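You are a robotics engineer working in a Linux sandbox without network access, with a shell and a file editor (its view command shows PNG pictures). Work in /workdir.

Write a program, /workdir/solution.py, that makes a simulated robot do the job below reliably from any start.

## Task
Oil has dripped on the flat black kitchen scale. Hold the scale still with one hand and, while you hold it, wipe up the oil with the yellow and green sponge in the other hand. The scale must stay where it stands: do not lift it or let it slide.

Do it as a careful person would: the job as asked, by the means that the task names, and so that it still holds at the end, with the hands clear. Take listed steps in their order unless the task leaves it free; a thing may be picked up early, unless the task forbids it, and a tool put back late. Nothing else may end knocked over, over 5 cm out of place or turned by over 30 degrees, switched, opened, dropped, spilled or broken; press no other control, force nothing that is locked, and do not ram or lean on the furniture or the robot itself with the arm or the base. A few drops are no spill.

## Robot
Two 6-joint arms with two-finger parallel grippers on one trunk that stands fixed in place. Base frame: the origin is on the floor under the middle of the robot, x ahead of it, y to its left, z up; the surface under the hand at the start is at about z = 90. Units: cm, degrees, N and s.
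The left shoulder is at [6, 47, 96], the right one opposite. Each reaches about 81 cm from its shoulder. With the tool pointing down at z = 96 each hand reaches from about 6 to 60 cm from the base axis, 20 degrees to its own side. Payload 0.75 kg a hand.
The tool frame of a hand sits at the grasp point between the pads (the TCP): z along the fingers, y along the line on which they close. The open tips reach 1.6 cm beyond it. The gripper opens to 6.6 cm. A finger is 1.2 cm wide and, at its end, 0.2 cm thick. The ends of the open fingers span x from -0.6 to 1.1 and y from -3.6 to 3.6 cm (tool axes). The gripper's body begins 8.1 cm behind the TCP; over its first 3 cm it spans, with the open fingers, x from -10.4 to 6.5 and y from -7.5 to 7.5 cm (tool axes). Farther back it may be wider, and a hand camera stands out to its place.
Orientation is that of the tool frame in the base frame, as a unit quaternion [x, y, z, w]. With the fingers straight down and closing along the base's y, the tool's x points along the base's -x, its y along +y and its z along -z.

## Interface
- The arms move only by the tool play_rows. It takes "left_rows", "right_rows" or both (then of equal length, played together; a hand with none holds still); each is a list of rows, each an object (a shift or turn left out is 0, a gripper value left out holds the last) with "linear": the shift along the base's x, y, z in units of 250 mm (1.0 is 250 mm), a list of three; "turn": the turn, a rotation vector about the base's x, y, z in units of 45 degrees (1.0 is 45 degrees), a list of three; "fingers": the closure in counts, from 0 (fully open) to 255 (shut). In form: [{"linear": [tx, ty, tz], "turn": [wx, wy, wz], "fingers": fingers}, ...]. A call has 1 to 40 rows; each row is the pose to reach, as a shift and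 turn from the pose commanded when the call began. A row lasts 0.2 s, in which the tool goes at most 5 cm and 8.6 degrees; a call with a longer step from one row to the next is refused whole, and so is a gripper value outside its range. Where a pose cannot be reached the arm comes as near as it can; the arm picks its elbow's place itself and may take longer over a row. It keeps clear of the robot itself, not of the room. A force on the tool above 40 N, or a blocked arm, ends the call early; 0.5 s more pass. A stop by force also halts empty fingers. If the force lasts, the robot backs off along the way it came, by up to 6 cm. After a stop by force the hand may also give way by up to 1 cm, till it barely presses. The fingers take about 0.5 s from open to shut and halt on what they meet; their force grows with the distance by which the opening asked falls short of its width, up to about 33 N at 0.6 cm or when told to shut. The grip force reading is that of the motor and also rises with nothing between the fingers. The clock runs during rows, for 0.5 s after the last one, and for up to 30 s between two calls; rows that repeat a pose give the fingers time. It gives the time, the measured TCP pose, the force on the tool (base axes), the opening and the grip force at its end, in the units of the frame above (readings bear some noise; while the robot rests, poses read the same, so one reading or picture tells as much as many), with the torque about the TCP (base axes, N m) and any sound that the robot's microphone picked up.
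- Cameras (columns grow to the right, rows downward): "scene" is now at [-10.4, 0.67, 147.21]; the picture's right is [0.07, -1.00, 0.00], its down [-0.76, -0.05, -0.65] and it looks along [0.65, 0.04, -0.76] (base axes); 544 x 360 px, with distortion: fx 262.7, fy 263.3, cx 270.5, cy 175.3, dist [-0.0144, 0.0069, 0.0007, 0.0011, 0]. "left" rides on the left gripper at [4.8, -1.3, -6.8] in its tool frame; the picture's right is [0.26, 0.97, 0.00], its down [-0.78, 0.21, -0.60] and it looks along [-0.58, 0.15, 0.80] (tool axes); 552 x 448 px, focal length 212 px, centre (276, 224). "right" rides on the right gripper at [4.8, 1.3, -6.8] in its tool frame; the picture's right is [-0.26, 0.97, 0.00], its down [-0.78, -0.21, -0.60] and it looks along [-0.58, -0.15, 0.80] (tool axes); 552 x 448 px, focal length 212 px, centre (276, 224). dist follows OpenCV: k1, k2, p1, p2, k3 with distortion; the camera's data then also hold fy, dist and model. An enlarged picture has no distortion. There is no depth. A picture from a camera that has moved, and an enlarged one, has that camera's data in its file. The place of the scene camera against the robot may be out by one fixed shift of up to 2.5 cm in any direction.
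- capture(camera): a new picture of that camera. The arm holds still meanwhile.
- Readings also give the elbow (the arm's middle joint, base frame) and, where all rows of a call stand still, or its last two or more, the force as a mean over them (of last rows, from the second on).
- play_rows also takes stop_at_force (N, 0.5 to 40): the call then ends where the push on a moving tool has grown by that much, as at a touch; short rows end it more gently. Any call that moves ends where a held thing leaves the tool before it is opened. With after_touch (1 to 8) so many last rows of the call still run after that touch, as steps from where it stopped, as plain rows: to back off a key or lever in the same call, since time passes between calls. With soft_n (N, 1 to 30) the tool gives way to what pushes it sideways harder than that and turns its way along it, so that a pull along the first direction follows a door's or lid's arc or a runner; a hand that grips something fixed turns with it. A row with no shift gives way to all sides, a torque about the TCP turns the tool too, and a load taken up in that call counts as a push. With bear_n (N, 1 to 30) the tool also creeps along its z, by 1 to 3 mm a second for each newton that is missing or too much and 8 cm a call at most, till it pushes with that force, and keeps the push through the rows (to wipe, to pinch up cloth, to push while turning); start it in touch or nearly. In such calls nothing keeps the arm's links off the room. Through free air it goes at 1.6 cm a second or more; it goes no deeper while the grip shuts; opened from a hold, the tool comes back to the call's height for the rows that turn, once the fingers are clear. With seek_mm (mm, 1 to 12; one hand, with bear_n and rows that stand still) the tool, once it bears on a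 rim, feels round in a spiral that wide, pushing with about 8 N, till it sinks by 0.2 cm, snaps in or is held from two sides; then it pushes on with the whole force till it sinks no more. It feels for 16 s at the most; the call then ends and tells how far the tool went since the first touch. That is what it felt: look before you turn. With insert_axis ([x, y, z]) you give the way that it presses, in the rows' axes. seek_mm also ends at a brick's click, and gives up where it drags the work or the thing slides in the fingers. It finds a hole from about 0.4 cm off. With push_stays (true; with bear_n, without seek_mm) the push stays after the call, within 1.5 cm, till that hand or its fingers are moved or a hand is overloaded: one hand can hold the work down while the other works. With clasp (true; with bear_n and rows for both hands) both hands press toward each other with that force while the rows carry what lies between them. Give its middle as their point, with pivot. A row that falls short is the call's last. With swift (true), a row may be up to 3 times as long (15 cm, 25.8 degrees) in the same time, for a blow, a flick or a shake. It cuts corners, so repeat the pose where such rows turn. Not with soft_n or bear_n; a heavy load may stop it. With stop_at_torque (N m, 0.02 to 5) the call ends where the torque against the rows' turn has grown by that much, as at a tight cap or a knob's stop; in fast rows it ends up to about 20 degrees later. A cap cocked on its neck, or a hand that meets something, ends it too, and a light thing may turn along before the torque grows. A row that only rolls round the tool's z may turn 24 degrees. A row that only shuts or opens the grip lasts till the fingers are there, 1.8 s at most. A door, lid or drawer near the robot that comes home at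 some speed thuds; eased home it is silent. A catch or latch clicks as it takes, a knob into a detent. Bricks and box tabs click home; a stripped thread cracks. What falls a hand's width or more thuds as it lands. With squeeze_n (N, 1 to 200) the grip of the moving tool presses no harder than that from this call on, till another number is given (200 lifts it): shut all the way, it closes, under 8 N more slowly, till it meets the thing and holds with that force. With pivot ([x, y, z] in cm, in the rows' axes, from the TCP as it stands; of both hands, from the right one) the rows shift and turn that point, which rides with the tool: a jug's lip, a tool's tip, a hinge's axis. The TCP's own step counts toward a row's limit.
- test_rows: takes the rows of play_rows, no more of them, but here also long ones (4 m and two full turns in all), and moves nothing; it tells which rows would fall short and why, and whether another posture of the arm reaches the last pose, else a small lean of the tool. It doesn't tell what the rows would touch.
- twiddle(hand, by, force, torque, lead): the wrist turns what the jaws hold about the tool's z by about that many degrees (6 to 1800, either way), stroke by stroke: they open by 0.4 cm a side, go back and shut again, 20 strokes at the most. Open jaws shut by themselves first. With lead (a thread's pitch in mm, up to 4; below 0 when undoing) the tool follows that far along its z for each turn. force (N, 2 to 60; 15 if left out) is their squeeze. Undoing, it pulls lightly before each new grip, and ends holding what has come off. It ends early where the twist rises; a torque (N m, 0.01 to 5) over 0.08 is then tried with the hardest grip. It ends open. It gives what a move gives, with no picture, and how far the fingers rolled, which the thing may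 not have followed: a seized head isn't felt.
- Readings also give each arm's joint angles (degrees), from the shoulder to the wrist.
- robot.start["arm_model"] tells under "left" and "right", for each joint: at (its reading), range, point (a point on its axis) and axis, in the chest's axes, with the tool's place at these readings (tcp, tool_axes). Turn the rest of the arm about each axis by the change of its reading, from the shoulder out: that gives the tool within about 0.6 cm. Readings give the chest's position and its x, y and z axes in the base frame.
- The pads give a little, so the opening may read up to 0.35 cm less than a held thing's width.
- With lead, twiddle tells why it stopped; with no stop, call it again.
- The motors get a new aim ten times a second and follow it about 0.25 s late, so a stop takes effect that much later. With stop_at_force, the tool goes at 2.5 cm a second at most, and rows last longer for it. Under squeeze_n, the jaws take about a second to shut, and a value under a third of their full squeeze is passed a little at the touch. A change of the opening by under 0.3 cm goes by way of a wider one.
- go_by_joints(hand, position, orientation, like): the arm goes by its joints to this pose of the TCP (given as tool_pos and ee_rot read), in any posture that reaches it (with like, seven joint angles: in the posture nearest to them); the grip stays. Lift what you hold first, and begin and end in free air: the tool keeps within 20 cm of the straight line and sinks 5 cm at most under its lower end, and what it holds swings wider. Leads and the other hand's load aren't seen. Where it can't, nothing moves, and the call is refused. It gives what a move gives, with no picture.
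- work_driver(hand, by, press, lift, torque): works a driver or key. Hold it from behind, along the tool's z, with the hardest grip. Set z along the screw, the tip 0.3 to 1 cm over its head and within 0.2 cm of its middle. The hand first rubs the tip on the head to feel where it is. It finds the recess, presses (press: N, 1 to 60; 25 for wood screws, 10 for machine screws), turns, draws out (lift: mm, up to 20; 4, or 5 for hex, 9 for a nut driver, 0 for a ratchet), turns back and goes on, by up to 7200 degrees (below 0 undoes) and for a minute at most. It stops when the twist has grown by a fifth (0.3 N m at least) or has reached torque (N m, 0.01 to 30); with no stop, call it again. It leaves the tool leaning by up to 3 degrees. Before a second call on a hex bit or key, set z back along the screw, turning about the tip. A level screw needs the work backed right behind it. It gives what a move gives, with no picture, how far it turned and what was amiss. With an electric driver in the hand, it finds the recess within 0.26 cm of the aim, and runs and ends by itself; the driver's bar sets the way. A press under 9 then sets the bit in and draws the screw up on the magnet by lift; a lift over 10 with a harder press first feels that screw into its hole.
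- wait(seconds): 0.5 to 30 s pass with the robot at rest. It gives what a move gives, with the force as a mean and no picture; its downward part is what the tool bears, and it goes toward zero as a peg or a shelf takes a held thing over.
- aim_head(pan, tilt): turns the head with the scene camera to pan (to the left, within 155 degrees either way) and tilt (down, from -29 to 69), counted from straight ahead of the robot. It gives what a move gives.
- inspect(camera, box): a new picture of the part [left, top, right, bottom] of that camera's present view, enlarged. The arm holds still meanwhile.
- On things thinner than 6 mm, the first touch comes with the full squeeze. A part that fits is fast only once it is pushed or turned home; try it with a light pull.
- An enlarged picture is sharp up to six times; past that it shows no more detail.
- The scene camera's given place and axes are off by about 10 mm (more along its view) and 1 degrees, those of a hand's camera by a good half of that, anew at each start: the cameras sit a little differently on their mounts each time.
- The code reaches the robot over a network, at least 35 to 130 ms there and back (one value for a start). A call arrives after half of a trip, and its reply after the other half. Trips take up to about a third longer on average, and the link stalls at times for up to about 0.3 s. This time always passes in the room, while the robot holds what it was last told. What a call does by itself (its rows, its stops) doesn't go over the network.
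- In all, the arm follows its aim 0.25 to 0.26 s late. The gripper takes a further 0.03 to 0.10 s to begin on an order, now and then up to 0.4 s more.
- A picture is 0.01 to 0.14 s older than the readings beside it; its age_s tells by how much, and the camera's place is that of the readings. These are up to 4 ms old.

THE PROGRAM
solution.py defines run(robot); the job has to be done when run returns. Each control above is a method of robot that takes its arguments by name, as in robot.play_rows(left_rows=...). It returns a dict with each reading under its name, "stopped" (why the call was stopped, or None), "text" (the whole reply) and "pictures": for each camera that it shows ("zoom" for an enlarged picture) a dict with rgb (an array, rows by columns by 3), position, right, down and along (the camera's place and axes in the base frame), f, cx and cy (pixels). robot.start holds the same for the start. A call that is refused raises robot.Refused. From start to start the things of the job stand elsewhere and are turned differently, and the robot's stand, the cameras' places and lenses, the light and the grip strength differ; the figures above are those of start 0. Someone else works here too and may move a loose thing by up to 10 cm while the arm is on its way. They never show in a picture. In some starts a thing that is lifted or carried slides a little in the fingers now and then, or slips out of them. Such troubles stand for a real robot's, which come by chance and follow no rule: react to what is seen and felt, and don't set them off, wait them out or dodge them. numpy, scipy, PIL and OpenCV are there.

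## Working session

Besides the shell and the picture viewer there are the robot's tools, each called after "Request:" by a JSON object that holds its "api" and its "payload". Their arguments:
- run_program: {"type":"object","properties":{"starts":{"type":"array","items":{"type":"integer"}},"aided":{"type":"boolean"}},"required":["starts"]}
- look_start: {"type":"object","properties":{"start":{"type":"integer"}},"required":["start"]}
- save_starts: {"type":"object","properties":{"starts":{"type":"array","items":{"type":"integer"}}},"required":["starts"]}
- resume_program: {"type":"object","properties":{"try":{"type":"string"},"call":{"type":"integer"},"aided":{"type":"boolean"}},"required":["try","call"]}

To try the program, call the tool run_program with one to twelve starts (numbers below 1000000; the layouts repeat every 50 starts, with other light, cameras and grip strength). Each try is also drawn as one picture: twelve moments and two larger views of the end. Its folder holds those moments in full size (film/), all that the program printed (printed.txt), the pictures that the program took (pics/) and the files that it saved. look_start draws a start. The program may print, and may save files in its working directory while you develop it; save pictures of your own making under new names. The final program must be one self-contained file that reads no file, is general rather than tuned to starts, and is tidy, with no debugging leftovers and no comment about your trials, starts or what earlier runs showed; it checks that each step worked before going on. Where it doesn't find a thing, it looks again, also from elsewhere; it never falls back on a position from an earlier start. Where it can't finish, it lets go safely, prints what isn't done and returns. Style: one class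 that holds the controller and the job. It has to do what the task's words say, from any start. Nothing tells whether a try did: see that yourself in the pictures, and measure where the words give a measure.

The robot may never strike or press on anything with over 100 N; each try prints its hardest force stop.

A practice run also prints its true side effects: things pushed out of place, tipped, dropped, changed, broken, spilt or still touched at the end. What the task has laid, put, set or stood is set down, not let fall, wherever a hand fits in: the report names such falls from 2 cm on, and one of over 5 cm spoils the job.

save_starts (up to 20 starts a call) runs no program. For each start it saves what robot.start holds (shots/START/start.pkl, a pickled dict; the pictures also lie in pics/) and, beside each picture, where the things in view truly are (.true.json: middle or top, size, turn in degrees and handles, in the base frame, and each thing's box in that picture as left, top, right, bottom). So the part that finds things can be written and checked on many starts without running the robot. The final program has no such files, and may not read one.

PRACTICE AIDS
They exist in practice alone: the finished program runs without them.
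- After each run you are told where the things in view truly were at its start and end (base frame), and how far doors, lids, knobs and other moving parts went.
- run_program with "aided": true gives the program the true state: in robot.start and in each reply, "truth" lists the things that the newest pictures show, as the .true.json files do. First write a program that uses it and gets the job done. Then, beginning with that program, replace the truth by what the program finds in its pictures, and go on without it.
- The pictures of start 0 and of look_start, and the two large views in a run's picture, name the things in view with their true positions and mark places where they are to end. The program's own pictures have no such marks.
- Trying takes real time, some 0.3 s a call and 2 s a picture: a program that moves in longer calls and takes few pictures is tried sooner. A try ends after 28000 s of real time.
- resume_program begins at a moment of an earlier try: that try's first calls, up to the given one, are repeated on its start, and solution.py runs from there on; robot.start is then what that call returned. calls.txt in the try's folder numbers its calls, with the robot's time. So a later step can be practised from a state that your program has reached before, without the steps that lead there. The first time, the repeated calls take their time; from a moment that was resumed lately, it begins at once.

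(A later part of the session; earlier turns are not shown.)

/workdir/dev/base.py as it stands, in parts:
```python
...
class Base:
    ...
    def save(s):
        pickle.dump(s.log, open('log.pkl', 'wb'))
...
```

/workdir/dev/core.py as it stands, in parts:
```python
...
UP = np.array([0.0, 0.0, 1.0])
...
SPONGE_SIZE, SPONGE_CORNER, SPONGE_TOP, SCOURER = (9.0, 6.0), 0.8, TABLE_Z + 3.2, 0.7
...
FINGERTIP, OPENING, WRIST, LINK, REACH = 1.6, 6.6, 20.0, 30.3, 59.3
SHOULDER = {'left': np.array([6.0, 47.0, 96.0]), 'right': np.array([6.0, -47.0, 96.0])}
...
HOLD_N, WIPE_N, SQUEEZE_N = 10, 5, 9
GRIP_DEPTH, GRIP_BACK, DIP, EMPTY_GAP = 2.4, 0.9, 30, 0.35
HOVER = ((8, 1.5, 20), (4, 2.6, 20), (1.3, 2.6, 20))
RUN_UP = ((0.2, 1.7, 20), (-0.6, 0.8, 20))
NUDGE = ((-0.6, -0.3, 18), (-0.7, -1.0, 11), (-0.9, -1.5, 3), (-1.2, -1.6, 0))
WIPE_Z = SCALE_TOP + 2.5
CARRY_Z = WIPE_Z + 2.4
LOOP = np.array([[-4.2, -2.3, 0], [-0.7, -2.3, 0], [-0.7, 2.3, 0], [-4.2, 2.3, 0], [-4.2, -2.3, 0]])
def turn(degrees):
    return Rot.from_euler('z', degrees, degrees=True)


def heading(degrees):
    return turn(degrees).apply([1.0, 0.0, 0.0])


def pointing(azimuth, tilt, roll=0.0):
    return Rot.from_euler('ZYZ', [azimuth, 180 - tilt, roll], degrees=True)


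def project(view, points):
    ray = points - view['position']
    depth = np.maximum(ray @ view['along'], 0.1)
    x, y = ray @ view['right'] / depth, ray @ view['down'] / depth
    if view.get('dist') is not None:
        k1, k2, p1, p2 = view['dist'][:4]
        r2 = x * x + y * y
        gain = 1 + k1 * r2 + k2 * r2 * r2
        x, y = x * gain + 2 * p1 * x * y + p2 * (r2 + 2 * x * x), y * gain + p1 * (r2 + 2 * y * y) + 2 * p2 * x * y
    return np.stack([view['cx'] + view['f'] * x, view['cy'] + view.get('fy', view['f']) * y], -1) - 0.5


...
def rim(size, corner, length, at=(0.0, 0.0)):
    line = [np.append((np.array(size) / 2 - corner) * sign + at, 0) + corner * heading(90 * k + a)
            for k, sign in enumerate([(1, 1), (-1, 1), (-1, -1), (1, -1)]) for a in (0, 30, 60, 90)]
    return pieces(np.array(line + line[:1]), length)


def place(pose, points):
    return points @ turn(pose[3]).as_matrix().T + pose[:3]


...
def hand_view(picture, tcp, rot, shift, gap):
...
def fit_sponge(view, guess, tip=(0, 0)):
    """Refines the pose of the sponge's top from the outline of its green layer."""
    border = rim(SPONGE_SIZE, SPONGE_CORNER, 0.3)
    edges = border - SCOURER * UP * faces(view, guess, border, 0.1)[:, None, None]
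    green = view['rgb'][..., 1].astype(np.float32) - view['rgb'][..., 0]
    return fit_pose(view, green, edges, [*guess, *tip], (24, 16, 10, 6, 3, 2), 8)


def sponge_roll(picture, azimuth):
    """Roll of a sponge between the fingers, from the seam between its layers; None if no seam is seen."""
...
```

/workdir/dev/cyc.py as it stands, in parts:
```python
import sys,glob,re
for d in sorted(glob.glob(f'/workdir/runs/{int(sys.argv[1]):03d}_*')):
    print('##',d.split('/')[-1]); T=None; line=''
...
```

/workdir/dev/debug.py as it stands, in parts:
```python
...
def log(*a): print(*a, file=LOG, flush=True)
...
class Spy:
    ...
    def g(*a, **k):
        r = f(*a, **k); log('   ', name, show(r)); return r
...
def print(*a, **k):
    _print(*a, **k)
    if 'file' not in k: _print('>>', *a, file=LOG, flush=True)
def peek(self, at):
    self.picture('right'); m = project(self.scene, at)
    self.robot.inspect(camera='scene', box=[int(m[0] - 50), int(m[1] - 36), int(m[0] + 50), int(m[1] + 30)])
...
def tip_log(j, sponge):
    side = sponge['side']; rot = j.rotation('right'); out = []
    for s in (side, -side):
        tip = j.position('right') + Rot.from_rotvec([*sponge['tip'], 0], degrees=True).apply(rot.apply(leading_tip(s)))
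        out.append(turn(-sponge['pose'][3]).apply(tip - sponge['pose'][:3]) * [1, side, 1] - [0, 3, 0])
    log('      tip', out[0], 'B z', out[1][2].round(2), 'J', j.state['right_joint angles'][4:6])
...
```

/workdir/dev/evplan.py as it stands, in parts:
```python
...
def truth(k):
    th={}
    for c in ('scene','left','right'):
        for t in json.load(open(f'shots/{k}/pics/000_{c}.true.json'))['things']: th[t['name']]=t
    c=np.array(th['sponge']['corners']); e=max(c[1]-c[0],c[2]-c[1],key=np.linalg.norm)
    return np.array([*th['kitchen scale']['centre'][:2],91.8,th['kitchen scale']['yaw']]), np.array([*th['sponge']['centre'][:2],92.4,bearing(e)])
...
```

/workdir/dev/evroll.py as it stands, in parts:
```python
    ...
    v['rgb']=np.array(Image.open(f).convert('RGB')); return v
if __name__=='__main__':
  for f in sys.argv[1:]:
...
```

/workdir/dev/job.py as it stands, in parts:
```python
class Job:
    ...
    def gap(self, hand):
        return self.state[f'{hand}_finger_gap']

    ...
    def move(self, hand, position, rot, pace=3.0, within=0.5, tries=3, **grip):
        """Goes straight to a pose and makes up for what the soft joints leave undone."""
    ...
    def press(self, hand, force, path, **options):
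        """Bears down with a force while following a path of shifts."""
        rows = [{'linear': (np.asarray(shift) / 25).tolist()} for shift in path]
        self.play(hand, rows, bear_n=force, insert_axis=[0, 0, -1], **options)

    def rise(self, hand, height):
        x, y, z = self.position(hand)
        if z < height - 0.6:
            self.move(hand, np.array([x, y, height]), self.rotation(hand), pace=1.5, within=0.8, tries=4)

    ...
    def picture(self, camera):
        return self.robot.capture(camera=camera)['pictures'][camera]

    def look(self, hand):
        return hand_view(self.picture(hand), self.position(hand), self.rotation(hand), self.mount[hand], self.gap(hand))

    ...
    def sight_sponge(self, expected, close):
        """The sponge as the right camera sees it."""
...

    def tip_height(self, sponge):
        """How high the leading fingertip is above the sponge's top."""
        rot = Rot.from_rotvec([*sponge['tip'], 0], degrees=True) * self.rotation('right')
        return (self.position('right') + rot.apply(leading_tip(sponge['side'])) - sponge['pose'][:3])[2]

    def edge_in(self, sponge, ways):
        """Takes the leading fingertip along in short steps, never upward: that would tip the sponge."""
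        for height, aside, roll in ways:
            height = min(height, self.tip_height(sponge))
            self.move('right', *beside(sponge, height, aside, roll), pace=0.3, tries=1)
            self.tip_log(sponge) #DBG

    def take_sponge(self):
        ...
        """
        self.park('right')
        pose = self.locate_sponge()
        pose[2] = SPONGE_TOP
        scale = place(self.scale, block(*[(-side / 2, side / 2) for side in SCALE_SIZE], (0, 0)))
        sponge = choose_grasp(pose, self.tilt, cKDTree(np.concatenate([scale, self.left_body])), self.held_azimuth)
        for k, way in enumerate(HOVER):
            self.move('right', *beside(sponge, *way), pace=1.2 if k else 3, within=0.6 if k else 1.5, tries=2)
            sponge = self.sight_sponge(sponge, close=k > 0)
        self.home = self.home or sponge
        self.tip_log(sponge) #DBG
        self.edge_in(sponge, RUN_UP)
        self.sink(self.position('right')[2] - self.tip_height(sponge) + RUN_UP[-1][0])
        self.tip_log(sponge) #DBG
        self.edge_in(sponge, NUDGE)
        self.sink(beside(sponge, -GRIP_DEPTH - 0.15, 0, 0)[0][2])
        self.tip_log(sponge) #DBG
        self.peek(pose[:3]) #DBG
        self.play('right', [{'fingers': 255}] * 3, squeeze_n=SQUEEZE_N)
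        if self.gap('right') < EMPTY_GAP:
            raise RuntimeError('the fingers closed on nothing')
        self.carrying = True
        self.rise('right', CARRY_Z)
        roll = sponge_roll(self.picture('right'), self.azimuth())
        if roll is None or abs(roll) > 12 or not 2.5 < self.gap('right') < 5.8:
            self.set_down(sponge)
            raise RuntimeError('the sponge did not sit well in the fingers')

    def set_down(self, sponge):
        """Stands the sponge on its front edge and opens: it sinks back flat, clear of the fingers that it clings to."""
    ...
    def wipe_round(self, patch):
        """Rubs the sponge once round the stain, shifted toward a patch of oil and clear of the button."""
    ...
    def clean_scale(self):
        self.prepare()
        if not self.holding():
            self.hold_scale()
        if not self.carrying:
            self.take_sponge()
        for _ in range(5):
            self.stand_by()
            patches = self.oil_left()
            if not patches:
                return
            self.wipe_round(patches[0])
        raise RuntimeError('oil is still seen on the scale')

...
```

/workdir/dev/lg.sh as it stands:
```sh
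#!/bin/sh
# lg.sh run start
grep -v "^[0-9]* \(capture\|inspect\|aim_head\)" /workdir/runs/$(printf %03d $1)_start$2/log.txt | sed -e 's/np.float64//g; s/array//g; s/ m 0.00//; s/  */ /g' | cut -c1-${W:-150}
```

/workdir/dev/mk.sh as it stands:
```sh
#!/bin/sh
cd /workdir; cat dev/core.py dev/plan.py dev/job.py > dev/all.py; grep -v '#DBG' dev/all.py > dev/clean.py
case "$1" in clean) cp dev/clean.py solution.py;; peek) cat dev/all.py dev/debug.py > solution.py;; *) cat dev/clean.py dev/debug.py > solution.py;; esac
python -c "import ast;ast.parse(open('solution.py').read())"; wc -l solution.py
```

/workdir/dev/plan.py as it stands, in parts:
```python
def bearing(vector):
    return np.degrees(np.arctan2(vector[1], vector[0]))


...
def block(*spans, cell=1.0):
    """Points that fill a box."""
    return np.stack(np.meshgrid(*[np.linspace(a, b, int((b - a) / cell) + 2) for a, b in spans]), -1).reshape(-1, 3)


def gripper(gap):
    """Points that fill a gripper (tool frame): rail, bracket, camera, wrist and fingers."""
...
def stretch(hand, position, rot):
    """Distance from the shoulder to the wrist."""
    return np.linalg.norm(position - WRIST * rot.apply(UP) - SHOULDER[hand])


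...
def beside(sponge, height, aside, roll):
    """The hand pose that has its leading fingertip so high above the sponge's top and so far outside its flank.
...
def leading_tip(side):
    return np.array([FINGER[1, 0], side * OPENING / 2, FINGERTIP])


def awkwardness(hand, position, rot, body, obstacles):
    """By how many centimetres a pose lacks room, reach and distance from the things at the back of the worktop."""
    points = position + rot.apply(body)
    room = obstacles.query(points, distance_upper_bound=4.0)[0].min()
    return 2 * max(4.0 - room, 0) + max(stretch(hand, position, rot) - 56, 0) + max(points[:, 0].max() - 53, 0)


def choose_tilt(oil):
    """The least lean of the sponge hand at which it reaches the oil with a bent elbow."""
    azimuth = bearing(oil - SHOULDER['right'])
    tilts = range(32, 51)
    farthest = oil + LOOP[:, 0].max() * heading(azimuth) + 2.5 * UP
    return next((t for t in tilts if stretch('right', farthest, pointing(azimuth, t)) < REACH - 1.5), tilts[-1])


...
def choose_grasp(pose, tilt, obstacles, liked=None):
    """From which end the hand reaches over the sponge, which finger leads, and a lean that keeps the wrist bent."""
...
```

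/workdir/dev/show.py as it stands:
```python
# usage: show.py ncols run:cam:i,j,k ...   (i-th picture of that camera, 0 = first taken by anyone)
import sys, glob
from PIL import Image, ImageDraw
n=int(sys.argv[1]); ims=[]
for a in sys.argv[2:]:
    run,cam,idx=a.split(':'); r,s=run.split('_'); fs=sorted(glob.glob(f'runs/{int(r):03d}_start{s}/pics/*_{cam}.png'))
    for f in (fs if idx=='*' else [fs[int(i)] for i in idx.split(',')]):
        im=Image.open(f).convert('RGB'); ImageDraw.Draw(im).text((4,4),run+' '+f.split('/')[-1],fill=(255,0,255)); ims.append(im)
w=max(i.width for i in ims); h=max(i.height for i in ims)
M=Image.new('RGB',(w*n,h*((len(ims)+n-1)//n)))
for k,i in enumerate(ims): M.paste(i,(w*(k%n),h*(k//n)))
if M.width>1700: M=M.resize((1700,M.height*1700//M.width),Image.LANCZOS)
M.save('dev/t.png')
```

```bash
cd /workdir; ls runs/018_start1/pics/*right.png | xargs -n1 basename | tr '\n' ' '; python dev/show.py 4 18_1:right:5,6,7,13,14,21,22,30 ; cp dev/t.png dev/t2.png; ls runs/018_start1/pics/*zoom.png | xargs -n1 basename | tr '\n' ' '; python dev/show.py 4 18_1:zoom:1,2,3,4,5,7,8,9
```

```text
000_right.png 004_right.png 021_right.png 025_right.png 027_right.png 038_right.png 044_right.png 051_right.png 055_right.png 064_right.png 066_right.png 069_right.png 080_right.png 087_right.png 094_right.png 097_right.png 109_right.png 113_right.png 115_right.png 125_right.png 131_right.png 136_right.png 140_right.png 150_right.png 153_right.png 155_right.png 166_right.png 172_right.png 193_right.png 197_right.png 200_right.png 008_zoom.png 039_zoom.png 052_zoom.png 081_zoom.png 095_zoom.png 126_zoom.png 137_zoom.png 167_zoom.png 174_zoom.png 187_zoom.png 194_zoom.png 
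```

View /workdir/dev/t2.png

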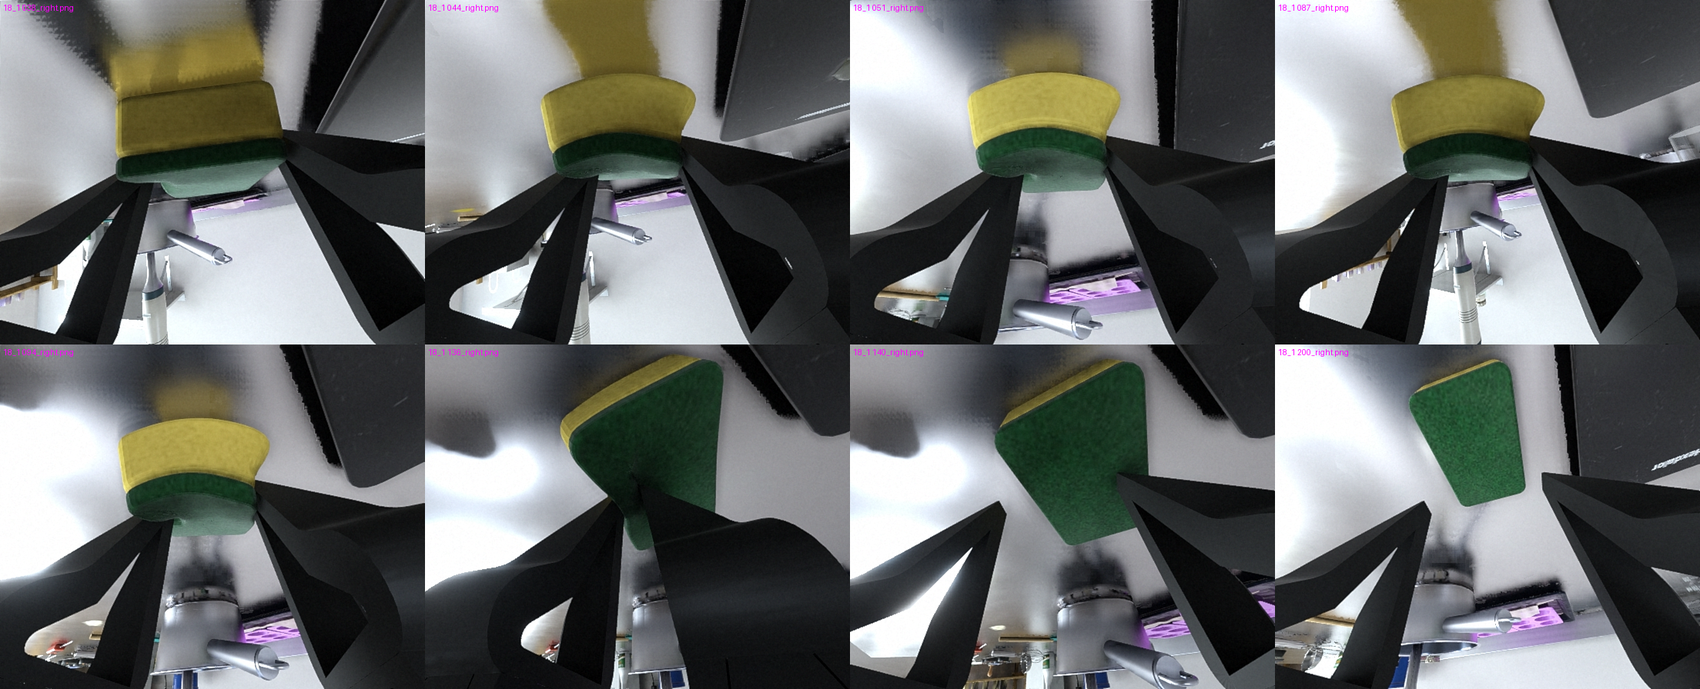

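View /workdir/dev/t.png

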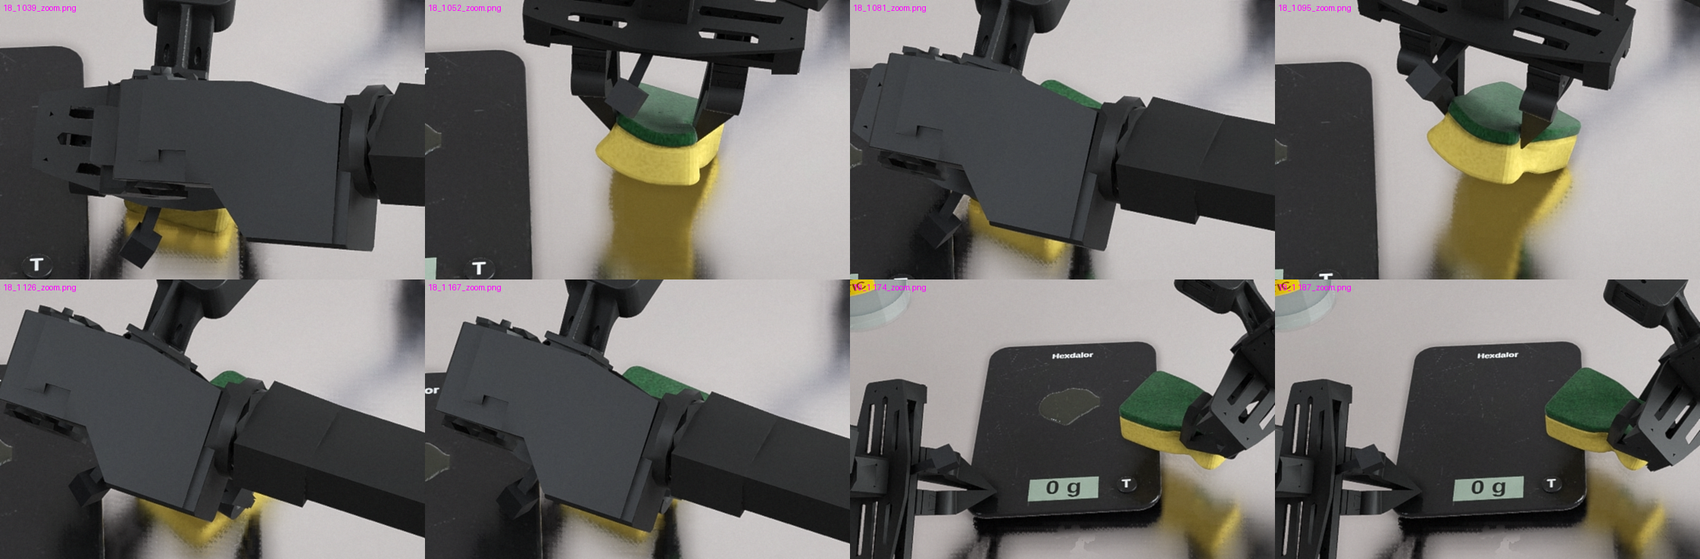

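```bash
cd /workdir; cat > dev/gr.sh <<'E'
#!/bin/sh
# gr.sh run start nth : compact log of the nth grasp
W=200 dev/lg.sh $1 $2 | awk -v n=$3 '/choose_grasp/{k++} k==n{print} k==n&&/sponge_roll|Setback/{exit}' | sed 's/move<edge_in<take_sponge/edge/; s/<take_sponge//; s/ H $//; s/ seen .*//' | awk '/^ T sponge/{sub(/^ T sponge/,""); printf " ||%s",$0; next} /^ tip/{sub(/^ tip/,""); sub(/ J .*/,""); printf " |tip%s",$0; next} {printf "\n%s",$0}' | sed 's/gap 6.[56][0-9]* 0.[0-9]//; s/^[0-9]* [0-9.]* //'; echo
E
chmod +x dev/gr.sh; dev/gr.sh 18 1 3; dev/gr.sh 18 16 1; python dev/show.py 4 18_16:right:4,5,6,7
```

```text
 choose_grasp (([ 46.88, -7.4 , 93.2 , 315.37]), 42, -1, -89)
move r [ 40.34 -4.14 103.44] st 57.5 F [-8.7, -22.8, -6.2] 
 fit_sponge [ 44.84 -5.36 94.42 135.27] tip [-2.56 1.93] sc 1.00
move r [40.07 -4.67 99.18] st 55.0 F [9.5, 23.4, 0.1] 
move r [ 39.98 -4.8 101.26] st 54.8 F [9.1, 24.0, 2.1] 
 fit_sponge [ 44.73 -5.38 94.29 315.52] tip [-2.87 2.11] sc 1.00
move r [41.44 -6.41 98.18] st 53.1 F [8.2, 19.9, 0.7] 
 fit_sponge [ 44.78 -5.32 94.04 315.7 ] tip [-2.46 2.38] sc 1.00 |tip [-1.07 2.67 1.49] B z 3.75
edge r [42.07 -6.15 98.61] st 53.2 F [-6.7, -11.2, 0.4]  |tip [-0.77 1.96 1.85] B z 4.29
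edge r [42.91 -5.17 96.04] st 54.0 F [-9.2, -18.3, -1.0]  |tip [-0.82 0.73 -0.65] B z 1.64 |tip [-0.82 0.73 -0.65] B z 1.64
edge r [43.63 -4.25 95.97] st 55.7 F [-10.9, -20.6, -2.1]  || [45.5, -5.7, 91.6] top 93.2 yaw -45 |tip [-0.94 -0.33 -0.62] B z 1.44
edge r [44.31 -3.63 95.55] st 58.2 F [-12.3, -24.6, -3.1]  || [46.0, -5.4, 91.6] top 93.2 yaw -49 |tip [-0.91 -0.95 -0.7 ] B z 0.56
edge r [44.21 -4.3 94.97] st 59.4 F [-14.1, -25.9, -2.9]  || [45.9, -5.5, 91.6] top 93.2 yaw -49 |tip [-0.51 -0.12 -0.84] B z -0.51
edge r [44.05 -4.85 94.62] st 59.5 F [2.0, 6.5, 5.5]  || [45.7, -6.0, 91.6] top 93.2 yaw -48 |tip [-0.25 0.46 -1.06] B z -1.0
sink r [44.1 -4.94 93.23] st 59.1 F [10.9, 20.5, 7.7] gap 6.6 1.0 || [45.7, -6.0, 91.7] top 93.6 yaw -48 |tip [-0.15 0.49 -2.45] B z -2.38
take_sponge r [44.15 -5. 93.41] st 59.1 F [-4.3, -8.8, 3.0] gap 4.06 5.3 || [45.5, -6.3, 91.7] top 93.6 yaw -49
move<rise r [43.68 -5.47 94.86] st 59.4 F [-1.7, -4.3, -4.9] gap 3.07 5.2 || [45.2, -6.7, 92.3] top 95.1 yaw -45
move<rise r [43.95 -5.45 96.12] st 59.4 F [11.7, 22.7, 0.7] gap 2.05 3.0 || [45.7, -6.2, 92.9] top 95.9 yaw -47
 sponge_roll -22.253465153649955

 choose_grasp (([ 45.88, -23.81, 93.2 , 304.77]), 32, -1, -85)
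move r [ 41.07 -21.1 103.75] st 46.1 F [-7.7, -13.5, -6.2] 
 fit_sponge [ 46.93 -23.64 95.57 125.17] tip [5.34 6.77] sc 1.00
move r [ 42.84 -22.76 102.8 ] st 44.4 F [-0.5, 4.2, 6.3] 
move r [ 42.94 -23.21 102.16] st 43.9 F [1.3, 3.9, 5.7] 
 fit_sponge [ 46.83 -23.19 95.72 306.3 ] tip [5.18 7.48] sc 1.00
move r [ 43.57 -24. 99.84] st 42.3 F [0.5, 3.5, 7.1] 
 fit_sponge [ 46.78 -22.96 95.53 307.11] tip [5.46 7.6 ] sc 1.00 |tip [-0.85 2.72 1.58] B z 3.86
edge r [ 44.18 -23.53 98.25] st 42.3 F [-3.7, -2.7, 3.3]  |tip [-0.79 1.96 0.01] B z 2.25
edge r [ 44.91 -22.91 97.41] st 42.9 F [-10.0, -9.4, -0.3]  |tip [-0.83 1.01 -0.82] B z 1.39 |tip [-0.83 1.01 -0.82] B z 1.39
edge r [ 46.11 -21.86 97.35] st 44.7 F [-10.4, -11.9, -3.0]  || [46.1, -24.5, 91.6] top 93.2 yaw -59 |tip [-0.95 -0.52 -0.82] B z 1.25
edge r [ 46.76 -21.33 96.98] st 47.4 F [-10.3, -12.8, -2.7]  || [46.5, -24.2, 91.6] top 93.2 yaw -64 |tip [-0.98 -1.05 -0.85] B z 0.44
edge r [ 47.38 -21.04 96.47] st 50.3 F [-12.8, -13.2, -2.5]  || [47.0, -24.0, 91.6] top 93.2 yaw -68 |tip [-0.84 -1.42 -0.92] B z -0.58
edge r [ 47.61 -20.84 96.1 ] st 51.3 F [-13.6, -14.5, -0.7]  || [47.1, -23.9, 91.6] top 93.2 yaw -69 |tip [-0.87 -1.63 -1.12] B z -1.12
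sink r [ 47.74 -20.72 95.5 ] st 51.3 F [1.5, 2.9, 7.9]  || [47.2, -23.9, 91.6] top 93.3 yaw -69
sink r [ 47.74 -20.8 94.99] st 51.0 F [2.1, 3.2, 9.5]  || [47.2, -23.9, 91.6] top 93.3 yaw -70
sink r [ 47.78 -20.76 94.87] st 51.1 F [0.7, 1.8, 9.6]  |tip [-0.85 -1.83 -2.38] B z -2.32
take_sponge r [ 47.92 -20.81 94.79] st 51.0 F [2.2, 1.8, 9.6] gap 4.33 5.9 || [47.4, -23.8, 91.5] top 93.3 yaw -66
move<rise r [ 47.77 -20.95 95.3 ] st 51.3 F [-2.2, -2.9, -1.0] gap 3.76 5.4 || [47.4, -23.9, 91.6] top 93.6 yaw -66
move<rise r [ 47.87 -20.77 96.02] st 51.6 F [2.1, 2.7, -3.2] gap 2.91 4.7 || [47.8, -23.5, 91.9] top 94.0 yaw -64
 sponge_roll 4.837747973409819
```

View /workdir/dev/t.png

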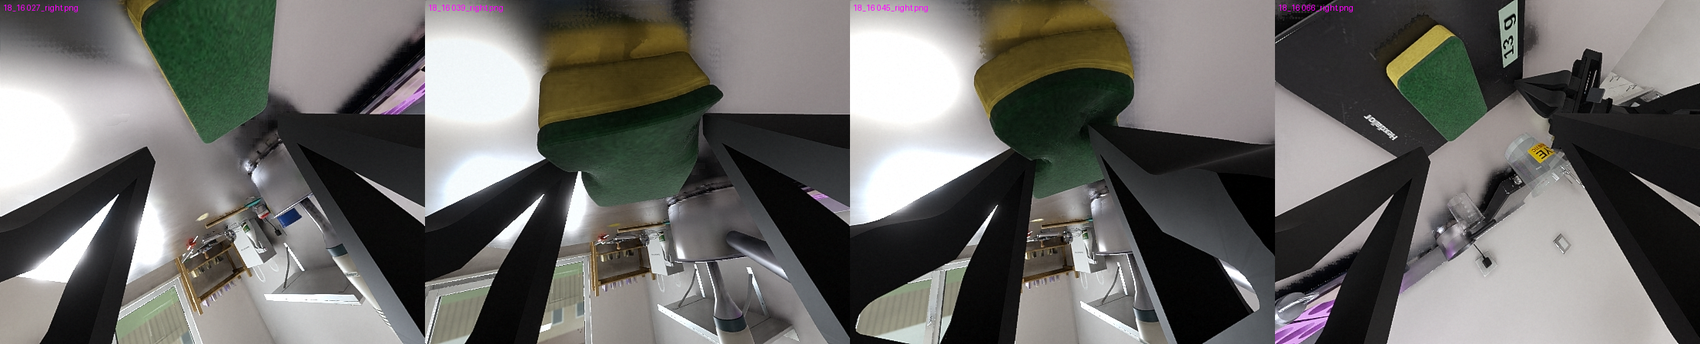

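```bash
cd /workdir; W=130 dev/lg.sh 18 16 | awk '/sponge_roll/{k++} k==1{print}' | sed 's/<take_sponge//; s/ H $//' | head -42 | cut -c1-110; echo; W=130 dev/lg.sh 17 16 | grep -m12 "calibrate\|fit_sponge\|gap [1-5]"; grep calibrate runs/018_start16/log.txt
```

```text
 sponge_roll 4.837747973409819
39 49.3 move<rise<stand_by r [ 47.87 -20.75 96.35] st 51.7 F [-2.8, -2.6, -6.5] gap 1.78 4.4
 T sponge [48.4, -23.1, 91.9] top 94.0 yaw -63
40 53.4 move<stand_by r [ 34.29 -14.31 97.54] st 38.2 F [9.5, 11.0, -1.7] gap 0.45 10.0
 T sponge [34.8, -12.6, 95.3] top 98.0 yaw 31
 fit_scale [ 42.06 -0.22 94.61 211. ] tip [ 0. -0.] sc 0.85 seen 1.00
 find_oil [(19.3, ([-0.26, 1.95]), ([4.2, 5.9]))]
42 55.6 move<wipe_round r [43.04 -7.2 97.25] st 47.3 F [-12.1, -11.9, -4.8] gap 0.45 10.1
 T sponge [44.0, -5.9, 95.1] top 97.8 yaw 32
43 57.0 move<wipe_round r [43.69 -6.9 95.52] st 47.1 F [2.1, 3.0, 6.4] gap 0.46 9.8
 T sponge [44.8, -5.5, 93.8] top 96.0 yaw 31
44 59.3 press<wipe_round r [43.84 -6.93 94.71] st 46.8 F [0.2, 0.3, 8.5] gap 0.46 10.7
 T sponge [44.9, -5.5, 93.4] top 95.2 yaw 30
45 64.5 press<wipe_round r [43.9 -6.67 93.67] st 46.5 F [-0.8, 0.2, 6.4] gap 0.33 7.3
 T sponge [45.3, -5.2, 94.8] top 98.8 yaw 22
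>> Setback: the sponge slipped out of the fingers.
46 66.2 park r [44.07 -6.85 93.66] st 46.5 F [4.9, 4.6, 10.2] gap 6.6 0.0
 T sponge [43.6, -2.8, 94.0] top 96.9 yaw 34
47 68.3 move<rise<park r [43.76 -6.98 98.91] st 49.3 F [-0.2, -0.3, -9.3] gap 6.6 0.2
 T sponge [43.8, -2.3, 93.4] top 95.0 yaw 34
48 69.7 move<rise<park r [ 44.19 -6.66 101.94] st 49.9 F [-0.1, -0.3, -8.7] gap 6.6 0.0
49 73.2 move<park r [ 28.41 -39.86 112.38] st 43.0 F [9.0, 4.1, 4.3] gap 6.6 0.1
50 74.2 move<park r [ 27.78 -40.14 110.12] st 41.1 F [10.5, 4.9, 8.0] gap 6.6 0.1
 fit_sponge [42.33 -1.44 98.46 35.9 ] tip [0. 0.] sc 1.00 seen 1.00
 choose_grasp (([42.33, -1.44, 93.2 , 35.9 ]), 32, -1, -16)
53 79.1 move r [ 39.15 -6.4 103.57] st 47.1 F [-6.2, -8.0, -2.3] gap 6.6 0.1
 fit_sponge [42.96 -1.56 94.35 38.61] tip [9.14 2.17] sc 1.00 seen 1.00
55 80.9 move r [ 42.52 -5.43 100.98] st 50.6 F [-13.9, -12.9, -5.8] gap 6.6 0.0
 fit_sponge [43.44 -1.92 94.26 37.97] tip [8.92 2.24] sc 0.99 seen 0.99
57 82.6 move r [44.26 -5.17 98.35] st 50.8 F [-9.3, -8.6, 0.0] gap 6.6 0.0
 fit_sponge [43.3 -1.93 94.03 38.59] tip [8.54 2.59] sc 1.00 seen 0.80
 tip [-0.99 2.69 1.63] B z 3.83 J [7.5, 50.2]
59 84.8 move<edge_in r [44.16 -4.45 97.34] st 50.4 F [3.1, 1.3, 6.8] gap 6.6 0.1
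 tip [-0.57 2.04 0.6 ] B z 2.85 J [7.7, 46.8]
60 86.8 move<edge_in r [43.2 -3.69 96.06] st 50.1 F [-0.6, -0.9, 4.3] gap 6.6 0.2
 tip [-0.84 0.83 -0.69] B z 1.59 J [8.2, 45.3]
 tip [-0.84 0.83 -0.69] B z 1.59 J [8.2, 45.3]
61 88.7 move<edge_in r [42.26 -2.85 95.6 ] st 50.2 F [-10.8, -15.2, -3.1] gap 6.6 0.1
 T sponge [43.8, -2.1, 93.4] top 95.0 yaw 33
 tip [-1.06 -0.31 -1.06] B z 0.99 J [4.0, 45.9]
62 90.3 move<edge_in r [41.73 -2.04 95.33] st 50.8 F [-9.3, -14.7, -2.8] gap 6.6 0.1
 T sponge [43.5, -1.6, 93.4] top 95.0 yaw 27

 calibrate (([ 0.87, -0.16, -0.34]), (1.0))
 calibrate (([-1.08, -0.2 , 0.69]), (1.0))
 fit_sponge [ 45.88 -23.83 96.06 124.45] tip [0. 0.] sc 1.00 seen 1.00
 fit_sponge [ 46.94 -23.66 95.6 125.12] tip [5.3 6.47] sc 1.00 seen 1.00
 fit_sponge [ 46.92 -23.21 95.82 305.8 ] tip [5.34 6.94] sc 0.99 seen 0.99
 fit_sponge [ 46.9 -23.03 95.59 306.7 ] tip [5.61 7.21] sc 1.00 seen 0.88
24 29.2 r [ 47.86 -21.01 94.85] st 51.1 F [-0.2, -1.0, 6.0] gap 4.3 5.4 - 
25 31.0 move<rise r [ 47.76 -21.08 95.86] st 51.6 F [-4.7, -5.5, -3.5] gap 3.34 4.6 - 
26 32.2 move<rise r [ 47.76 -20.96 96.63] st 51.8 F [4.4, 5.1, -5.0] gap 2.26 3.6 - 
27 34.3 move r [ 38.14 -19.88 99.16] st 47.5 F [11.0, 15.1, -0.9] gap 1.09 6.0 - 
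28 36.1 move r [ 43.43 -23.85 99.97] st 49.4 F [-6.6, -4.0, -7.1] gap 1.09 6.1 - 
29 37.6 move r [ 44.01 -23.58 99.2 ] st 48.9 F [2.4, 3.1, 5.8] gap 1.09 6.3 - 
    calibrate (array([ 0.87, -0.17, -0.34]), np.float64(1.0))
    calibrate (array([-1.07, -0.2 ,  0.69]), np.float64(1.0))
```

```bash
cd /workdir; cat runs/018_start16/pics/039_right.json | head -c 600; echo; cat > dev/evdeep.py <<'E'
import sys,json,glob,re
from PIL import Image
exec(open('dev/core.py').read()+open('dev/plan.py').read())
np.set_printoptions(precision=2, suppress=True, linewidth=200)
CAM=np.array([[-.26,.97,0],[-.78,-.21,-.6],[-.58,-.15,.8]])
def load(f,shift,gap=6.6):
    j=json.load(open(f.replace('.png','.json'))); pic={k:np.array(j[k]) if isinstance(j[k],list) else j[k] for k in j}
    pic['rgb']=np.array(Image.open(f).convert('RGB'))
    R=Rot.align_vectors([pic['right'],pic['down'],pic['along']],CAM)[0]; tcp=pic['position']-R.apply([4.8,1.3,-6.8])
    return hand_view(pic,tcp,R,shift,gap),tcp,R
num=lambda s:np.array([float(x) for x in re.findall(r'-?\d+\.?\d*',s)])
if __name__=='__main__':
  ims=[]
  for d in sorted(glob.glob(f'runs/{int(sys.argv[1]):03d}_*')):
    fs=sorted(glob.glob(d+'/pics/*_right.png'))[1:]; k=-1; prev=''
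    for l in open(d+'/log.txt'):
        l=l.replace('np.float64','')
        if 'calibrate' in l: shift=num(l)[:3]
        if 'choose_grasp' in l: side=num(l)[5]; tilt=num(l)[4]
        if 'fit_sponge' in l: last=num(l)
        if 'capture' in l and l.split()[-1]=='right':
            k+=1
            if 'peek<take' in l:
                v,tcp,R=load(fs[k],shift); g=last[:4].copy(); g[:3]-=side*1.3*heading(g[3]+90); g[3]+=5*side
                f=fit_sponge(v,g,last[4:6]); Rt=Rot.from_rotvec([*f['tip'],0],degrees=True)*R
                tips=[turn(-f['pose'][3]).apply(tcp+Rt.apply(leading_tip(s))-f['pose'][:3])*[1,side,1] for s in (side,-side)]
                print(d[-7:],'t',tilt,'d',f['pose']-g,'dtip',f['tip']-last[4:6],f"sc {f['score']:.2f} {f['seen']:.2f}",*tips,end=' ')
                im=np.nan_to_num(v['rgb']).astype(np.uint8).copy()
                for zz in (0,-.7,-3.2):
                  for e in project(f['view'],place(f['pose'],rim(SPONGE_SIZE,SPONGE_CORNER,0.3)+zz*UP)): cv2.circle(im,tuple(np.int32(e[0])),1,(255,0,255),-1)
                ims.append(im[:300,100:500])
        m=re.search(r'gap (\S+)',l)
        if m: gap=m.group(1)
        if 'sponge_roll' in l: print('gap',gap)
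  n=4; ims+=[ims[0]*0]*(-len(ims)%n)
  Image.fromarray(np.vstack([np.hstack(ims[i:i+n]) for i in range(0,len(ims),n)])).save('dev/t.png')
E
python dev/evdeep.py 18
```

```text
{"position": [43.88, -13.69, 96.99], "right": [0.8789, 0.4216, 0.223], "down": [-0.0899, -0.3126, 0.9457], "along": [0.4683, -0.8512, -0.2368], "f": 212.3, "cx": 276.0, "cy": 224.0, "age_s": 0.041}
_start1 t 42.0 d [ 0.73  0.26 -0.15 -4.26] dtip [-1.99  3.3 ] sc 0.95 0.71 [-1.05  3.31 -1.97] [-2.15 -3.19 -2.26] gap 4.18
_start1 t 42.0 d [ 0.72 -0.04 -0.26 -4.74] dtip [-0.99  4.38] sc 0.95 0.72 [-1.05  3.23 -2.05] [-2.17 -3.26 -2.39] gap 4.16
_start1 t 42.0 d [ 0.01 -1.19 -0.17  0.04] dtip [ 5.83 -1.77] sc 0.93 0.66 [-0.72  3.92 -2.58] [-1.22 -2.62 -1.9 ] gap 2.05
_start1 t 42.0 d [ 0.17 -0.73 -0.34  3.57] dtip [1.21 1.57] sc 0.84 0.70 [-1.25  3.42 -2.41] [-1.38 -3.18 -2.45] gap 4.44
start11 t 42.0 d [ 0.39  0.45  0.15 -1.24] dtip [-1.37 -0.37] sc 1.00 0.57 [-0.97  2.68 -2.62] [-1.43 -3.9  -2.5 ] gap 3.83
start13 t 40.0 d [0.75 0.04 0.18 0.42] dtip [-1.16  2.02] sc 1.00 0.63 [-0.77  3.2  -2.35] [-1.41 -3.37 -2.44] gap 3.72
start16 t 32.0 d [ 0.72 -0.43 -0.29 -4.14] dtip [ 2.16 -0.24] sc 0.83 0.77 [-1.14  2.99 -2.13] [-2.13 -3.53 -1.92] gap 2.91
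start16 t 32.0 d [0. 0. 0. 0.] dtip [0. 0.] sc 0.00 0.00 [-0.49  2.62 -2.2 ] [-1.06 -3.96 -2.23] gap 4.58
start32 t 43.0 d [ 0.45  1.22 -0.36 -9.79] dtip [3.4  2.87] sc 0.68 0.71 [ 0.76  3.74 -1.92] [-0.88 -2.65 -1.91] gap 3.8
start32 t 43.0 d [ 0.54 -0.22 -0.2  -3.77] dtip [1.71 0.62] sc 0.79 0.68 [-0.99  3.05 -2.09] [-1.99 -3.47 -2.04] gap 3.62
start32 t 43.0 d [ 0.36 -0.57 -0.34 -0.89] dtip [2.4  0.45] sc 0.89 0.72 [-1.2   3.24 -2.05] [-1.84 -3.33 -2.12] gap 4.05
_start5 t 39.0 d [ 1.08 -0.05 -0.13 -2.43] dtip [ 0.41 -1.58] sc 1.00 0.72 [-1.04  3.46 -2.24] [-1.91 -3.08 -2.07] gap 3.63
```

View /workdir/dev/t.png

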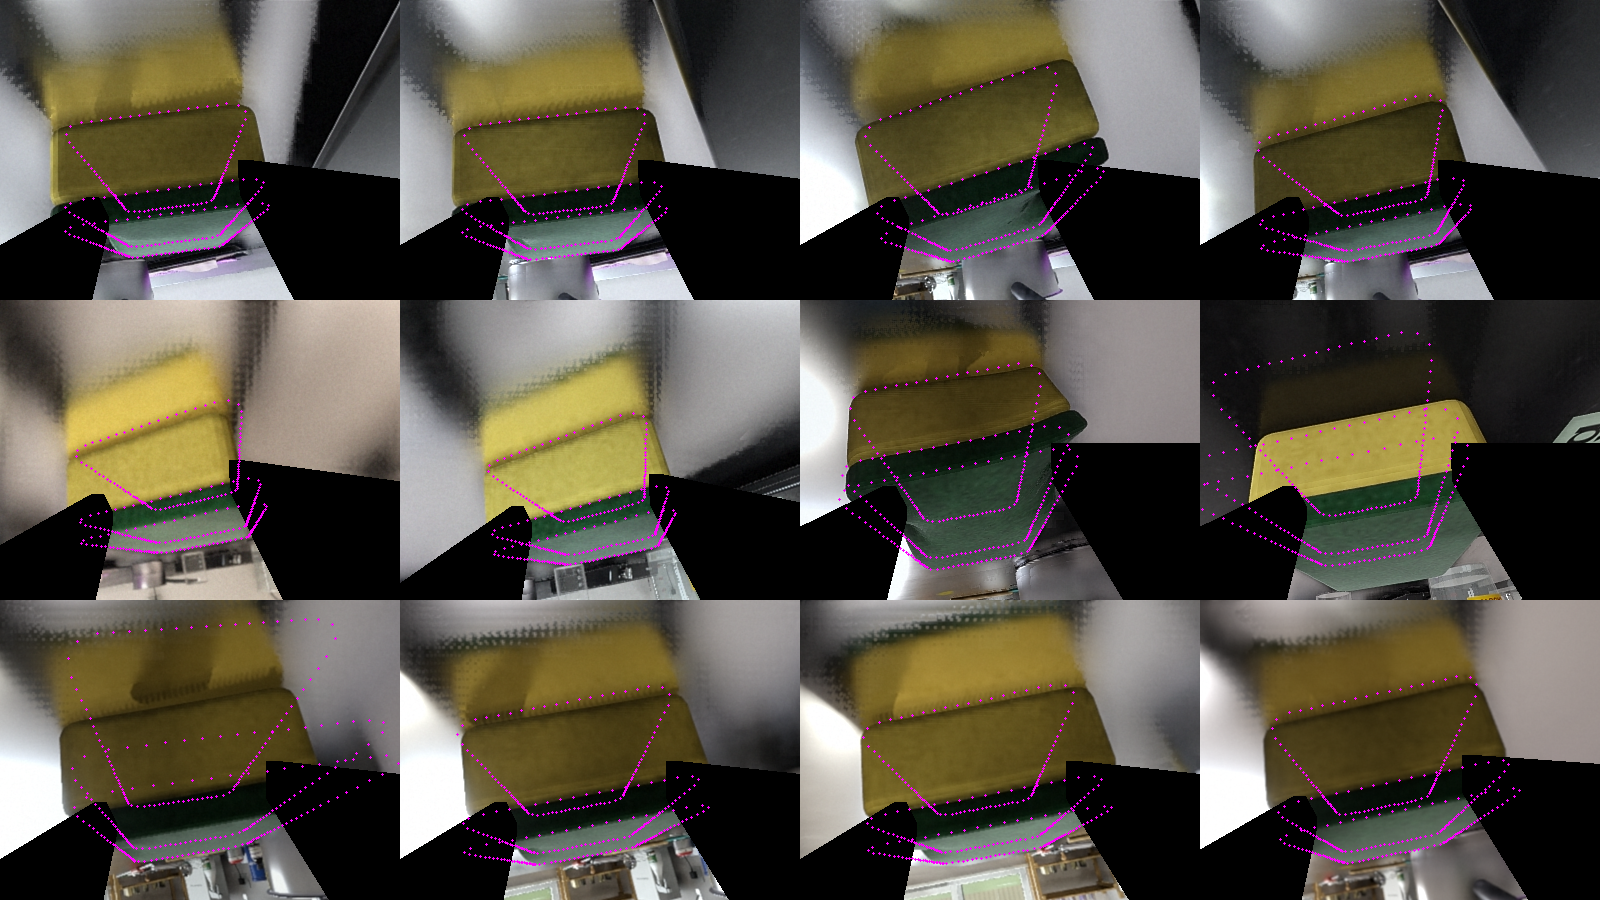

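```bash
cd /workdir; python - <<'E'
c=open('dev/core.py').read()
c=c.replace("NUDGE = ((-0.6, -0.3, 18), (-0.7, -1.0, 11), (-0.9, -1.5, 3), (-1.2, -1.6, 0))","NUDGE = ((-0.6, -0.3, 18), (-0.7, -0.9, 13))\nLEVEL_OUT = ((-0.7, 0.0, 11), (-0.9, -0.3, 3), (-1.2, -0.45, 0))")
c=c.replace("GRIP_DEPTH, GRIP_BACK, DIP, EMPTY_GAP = 2.4, 0.9, 30, 0.35","GRIP_DEPTH, GRIP_BACK, DIP, EMPTY_GAP, FIRM_GAP = 2.4, 0.9, 30, 0.25, 2.8")
c=c.replace("CARRY_Z = WIPE_Z + 2.4","CARRY_Z = WIPE_Z + 3.0\nBACK_ROW_X = 53.0")
open('dev/core.py','w').write(c)
p=open('dev/plan.py').read()
p=p.replace("max(points[:, 0].max() - 53, 0)","max(points[:, 0].max() - BACK_ROW_X, 0)")
p+='''

def too_far(sponge):
    """By how much the sponge has to come nearer, for the arm's reach and for the things at the back of the worktop."""
    position, rot = beside(sponge, -GRIP_DEPTH, -1.5, 0)
    behind = (position + rot.apply(gripper(OPENING)))[:, 0].max() - BACK_ROW_X - 1
    return max(1.4 * behind, stretch('right', position, rot) - REACH + 1.5)
'''
open('dev/plan.py','w').write(p)
j=open('dev/job.py').read()
j=j.replace("""            sponge = self.sight_sponge(sponge, close=k > 0)
        self.home = self.home or sponge
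""","""            sponge = self.sight_sponge(sponge, close=k > 0)
            self.home = self.home or sponge
            if not k and too_far(sponge) > 0:
                self.draw_near(sponge, min(too_far(sponge) + 1, 5))
                raise RuntimeError('the sponge lay too far back')
""")
j=j.replace("""        self.edge_in(sponge, NUDGE)
""","""        self.edge_in(sponge, NUDGE)
        sponge = self.sight_nudged(sponge)
        self.tip_log(sponge) #DBG
        self.edge_in(sponge, LEVEL_OUT)
""")
j=j.replace("""        self.rise('right', CARRY_Z)
        roll = sponge_roll(self.picture('right'), self.azimuth())
        if roll is None or abs(roll) > 12 or not 2.5 < self.gap('right') < 5.8:
""","""        self.rise('right', max(CARRY_Z, self.position('right')[2] + 4))
        roll = sponge_roll(self.picture('right'), self.azimuth())
        if roll is None or abs(roll) > 18 or not FIRM_GAP < self.gap('right') < 5.8:
""")
j=j.replace('''    def tip_height(self''','''    def sight_nudged(self, sponge):
        """The sponge after the finger has pushed it along, which also turns it a little."""
        pose, side = sponge['pose'], sponge['side']
        expected = pose + side * np.array([*(-0.7 * heading(pose[3] + 90)), 4])
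        fit = fit_sponge(self.look('right'), expected, sponge['tip'])
        if fit['score'] < 0.7 or np.any(np.abs(fit['pose'] - expected) > [1.5, 1.5, 1, 12]):
            return {**sponge, 'pose': expected}
        return {**sponge, 'pose': fit['pose'], 'tip': fit['tip']}

    def draw_near(self, sponge, distance):
        """Slides the sponge toward the shoulder, with two fingertips on its top."""
        azimuth = bearing(sponge['pose'][:3] - SHOULDER['right'])
        rot = pointing(azimuth, 38)
        touch = sponge['pose'][:3] + 0.7 * heading(azimuth) - FINGERTIP * rot.apply(UP)
        self.move('right', touch + 5 * UP, rot, within=1, fingers=150)
        self.move('right', touch + 0.7 * UP, rot, pace=1, within=0.6)
        self.press('right', 2, np.zeros((6, 3)))
        self.peek(touch) #DBG
        self.press('right', 2, np.linspace(0, -distance, 10)[:, None] * heading(azimuth))
        self.peek(touch) #DBG
        self.rise('right', touch[2] + 5)

    def tip_height(self''')
j=j.replace("""            self.wipe_round(patches[0])
""","""            if self.gap('right') < FIRM_GAP:
                self.set_down(self.home)
                raise RuntimeError('the sponge has slid in the fingers')
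            self.wipe_round(patches[0])
""")
open('dev/job.py','w').write(j)
E
dev/mk.sh peek; cat > dev/evfar.py <<'E'
exec(open('dev/evplan.py').read().split("if __name__")[0])
for k in range(40):
    sc,sp=truth(k); oil=place(sc,np.array([0,2.3,0])); t=choose_tilt(oil)
    ob=cKDTree(place(sc,block((-8.5,8.5),(-11,11),(0,0)))); sp[2]=93.2; s=choose_grasp(sp,t,ob)
    if too_far(s)>-1: print(k,t,round(too_far(s),1),end=' | ')
E
python dev/evfar.py
```

```text
817 solution.py
0 39 5.8 | 5 33 1.2 | 24 32 2.5 | 
```

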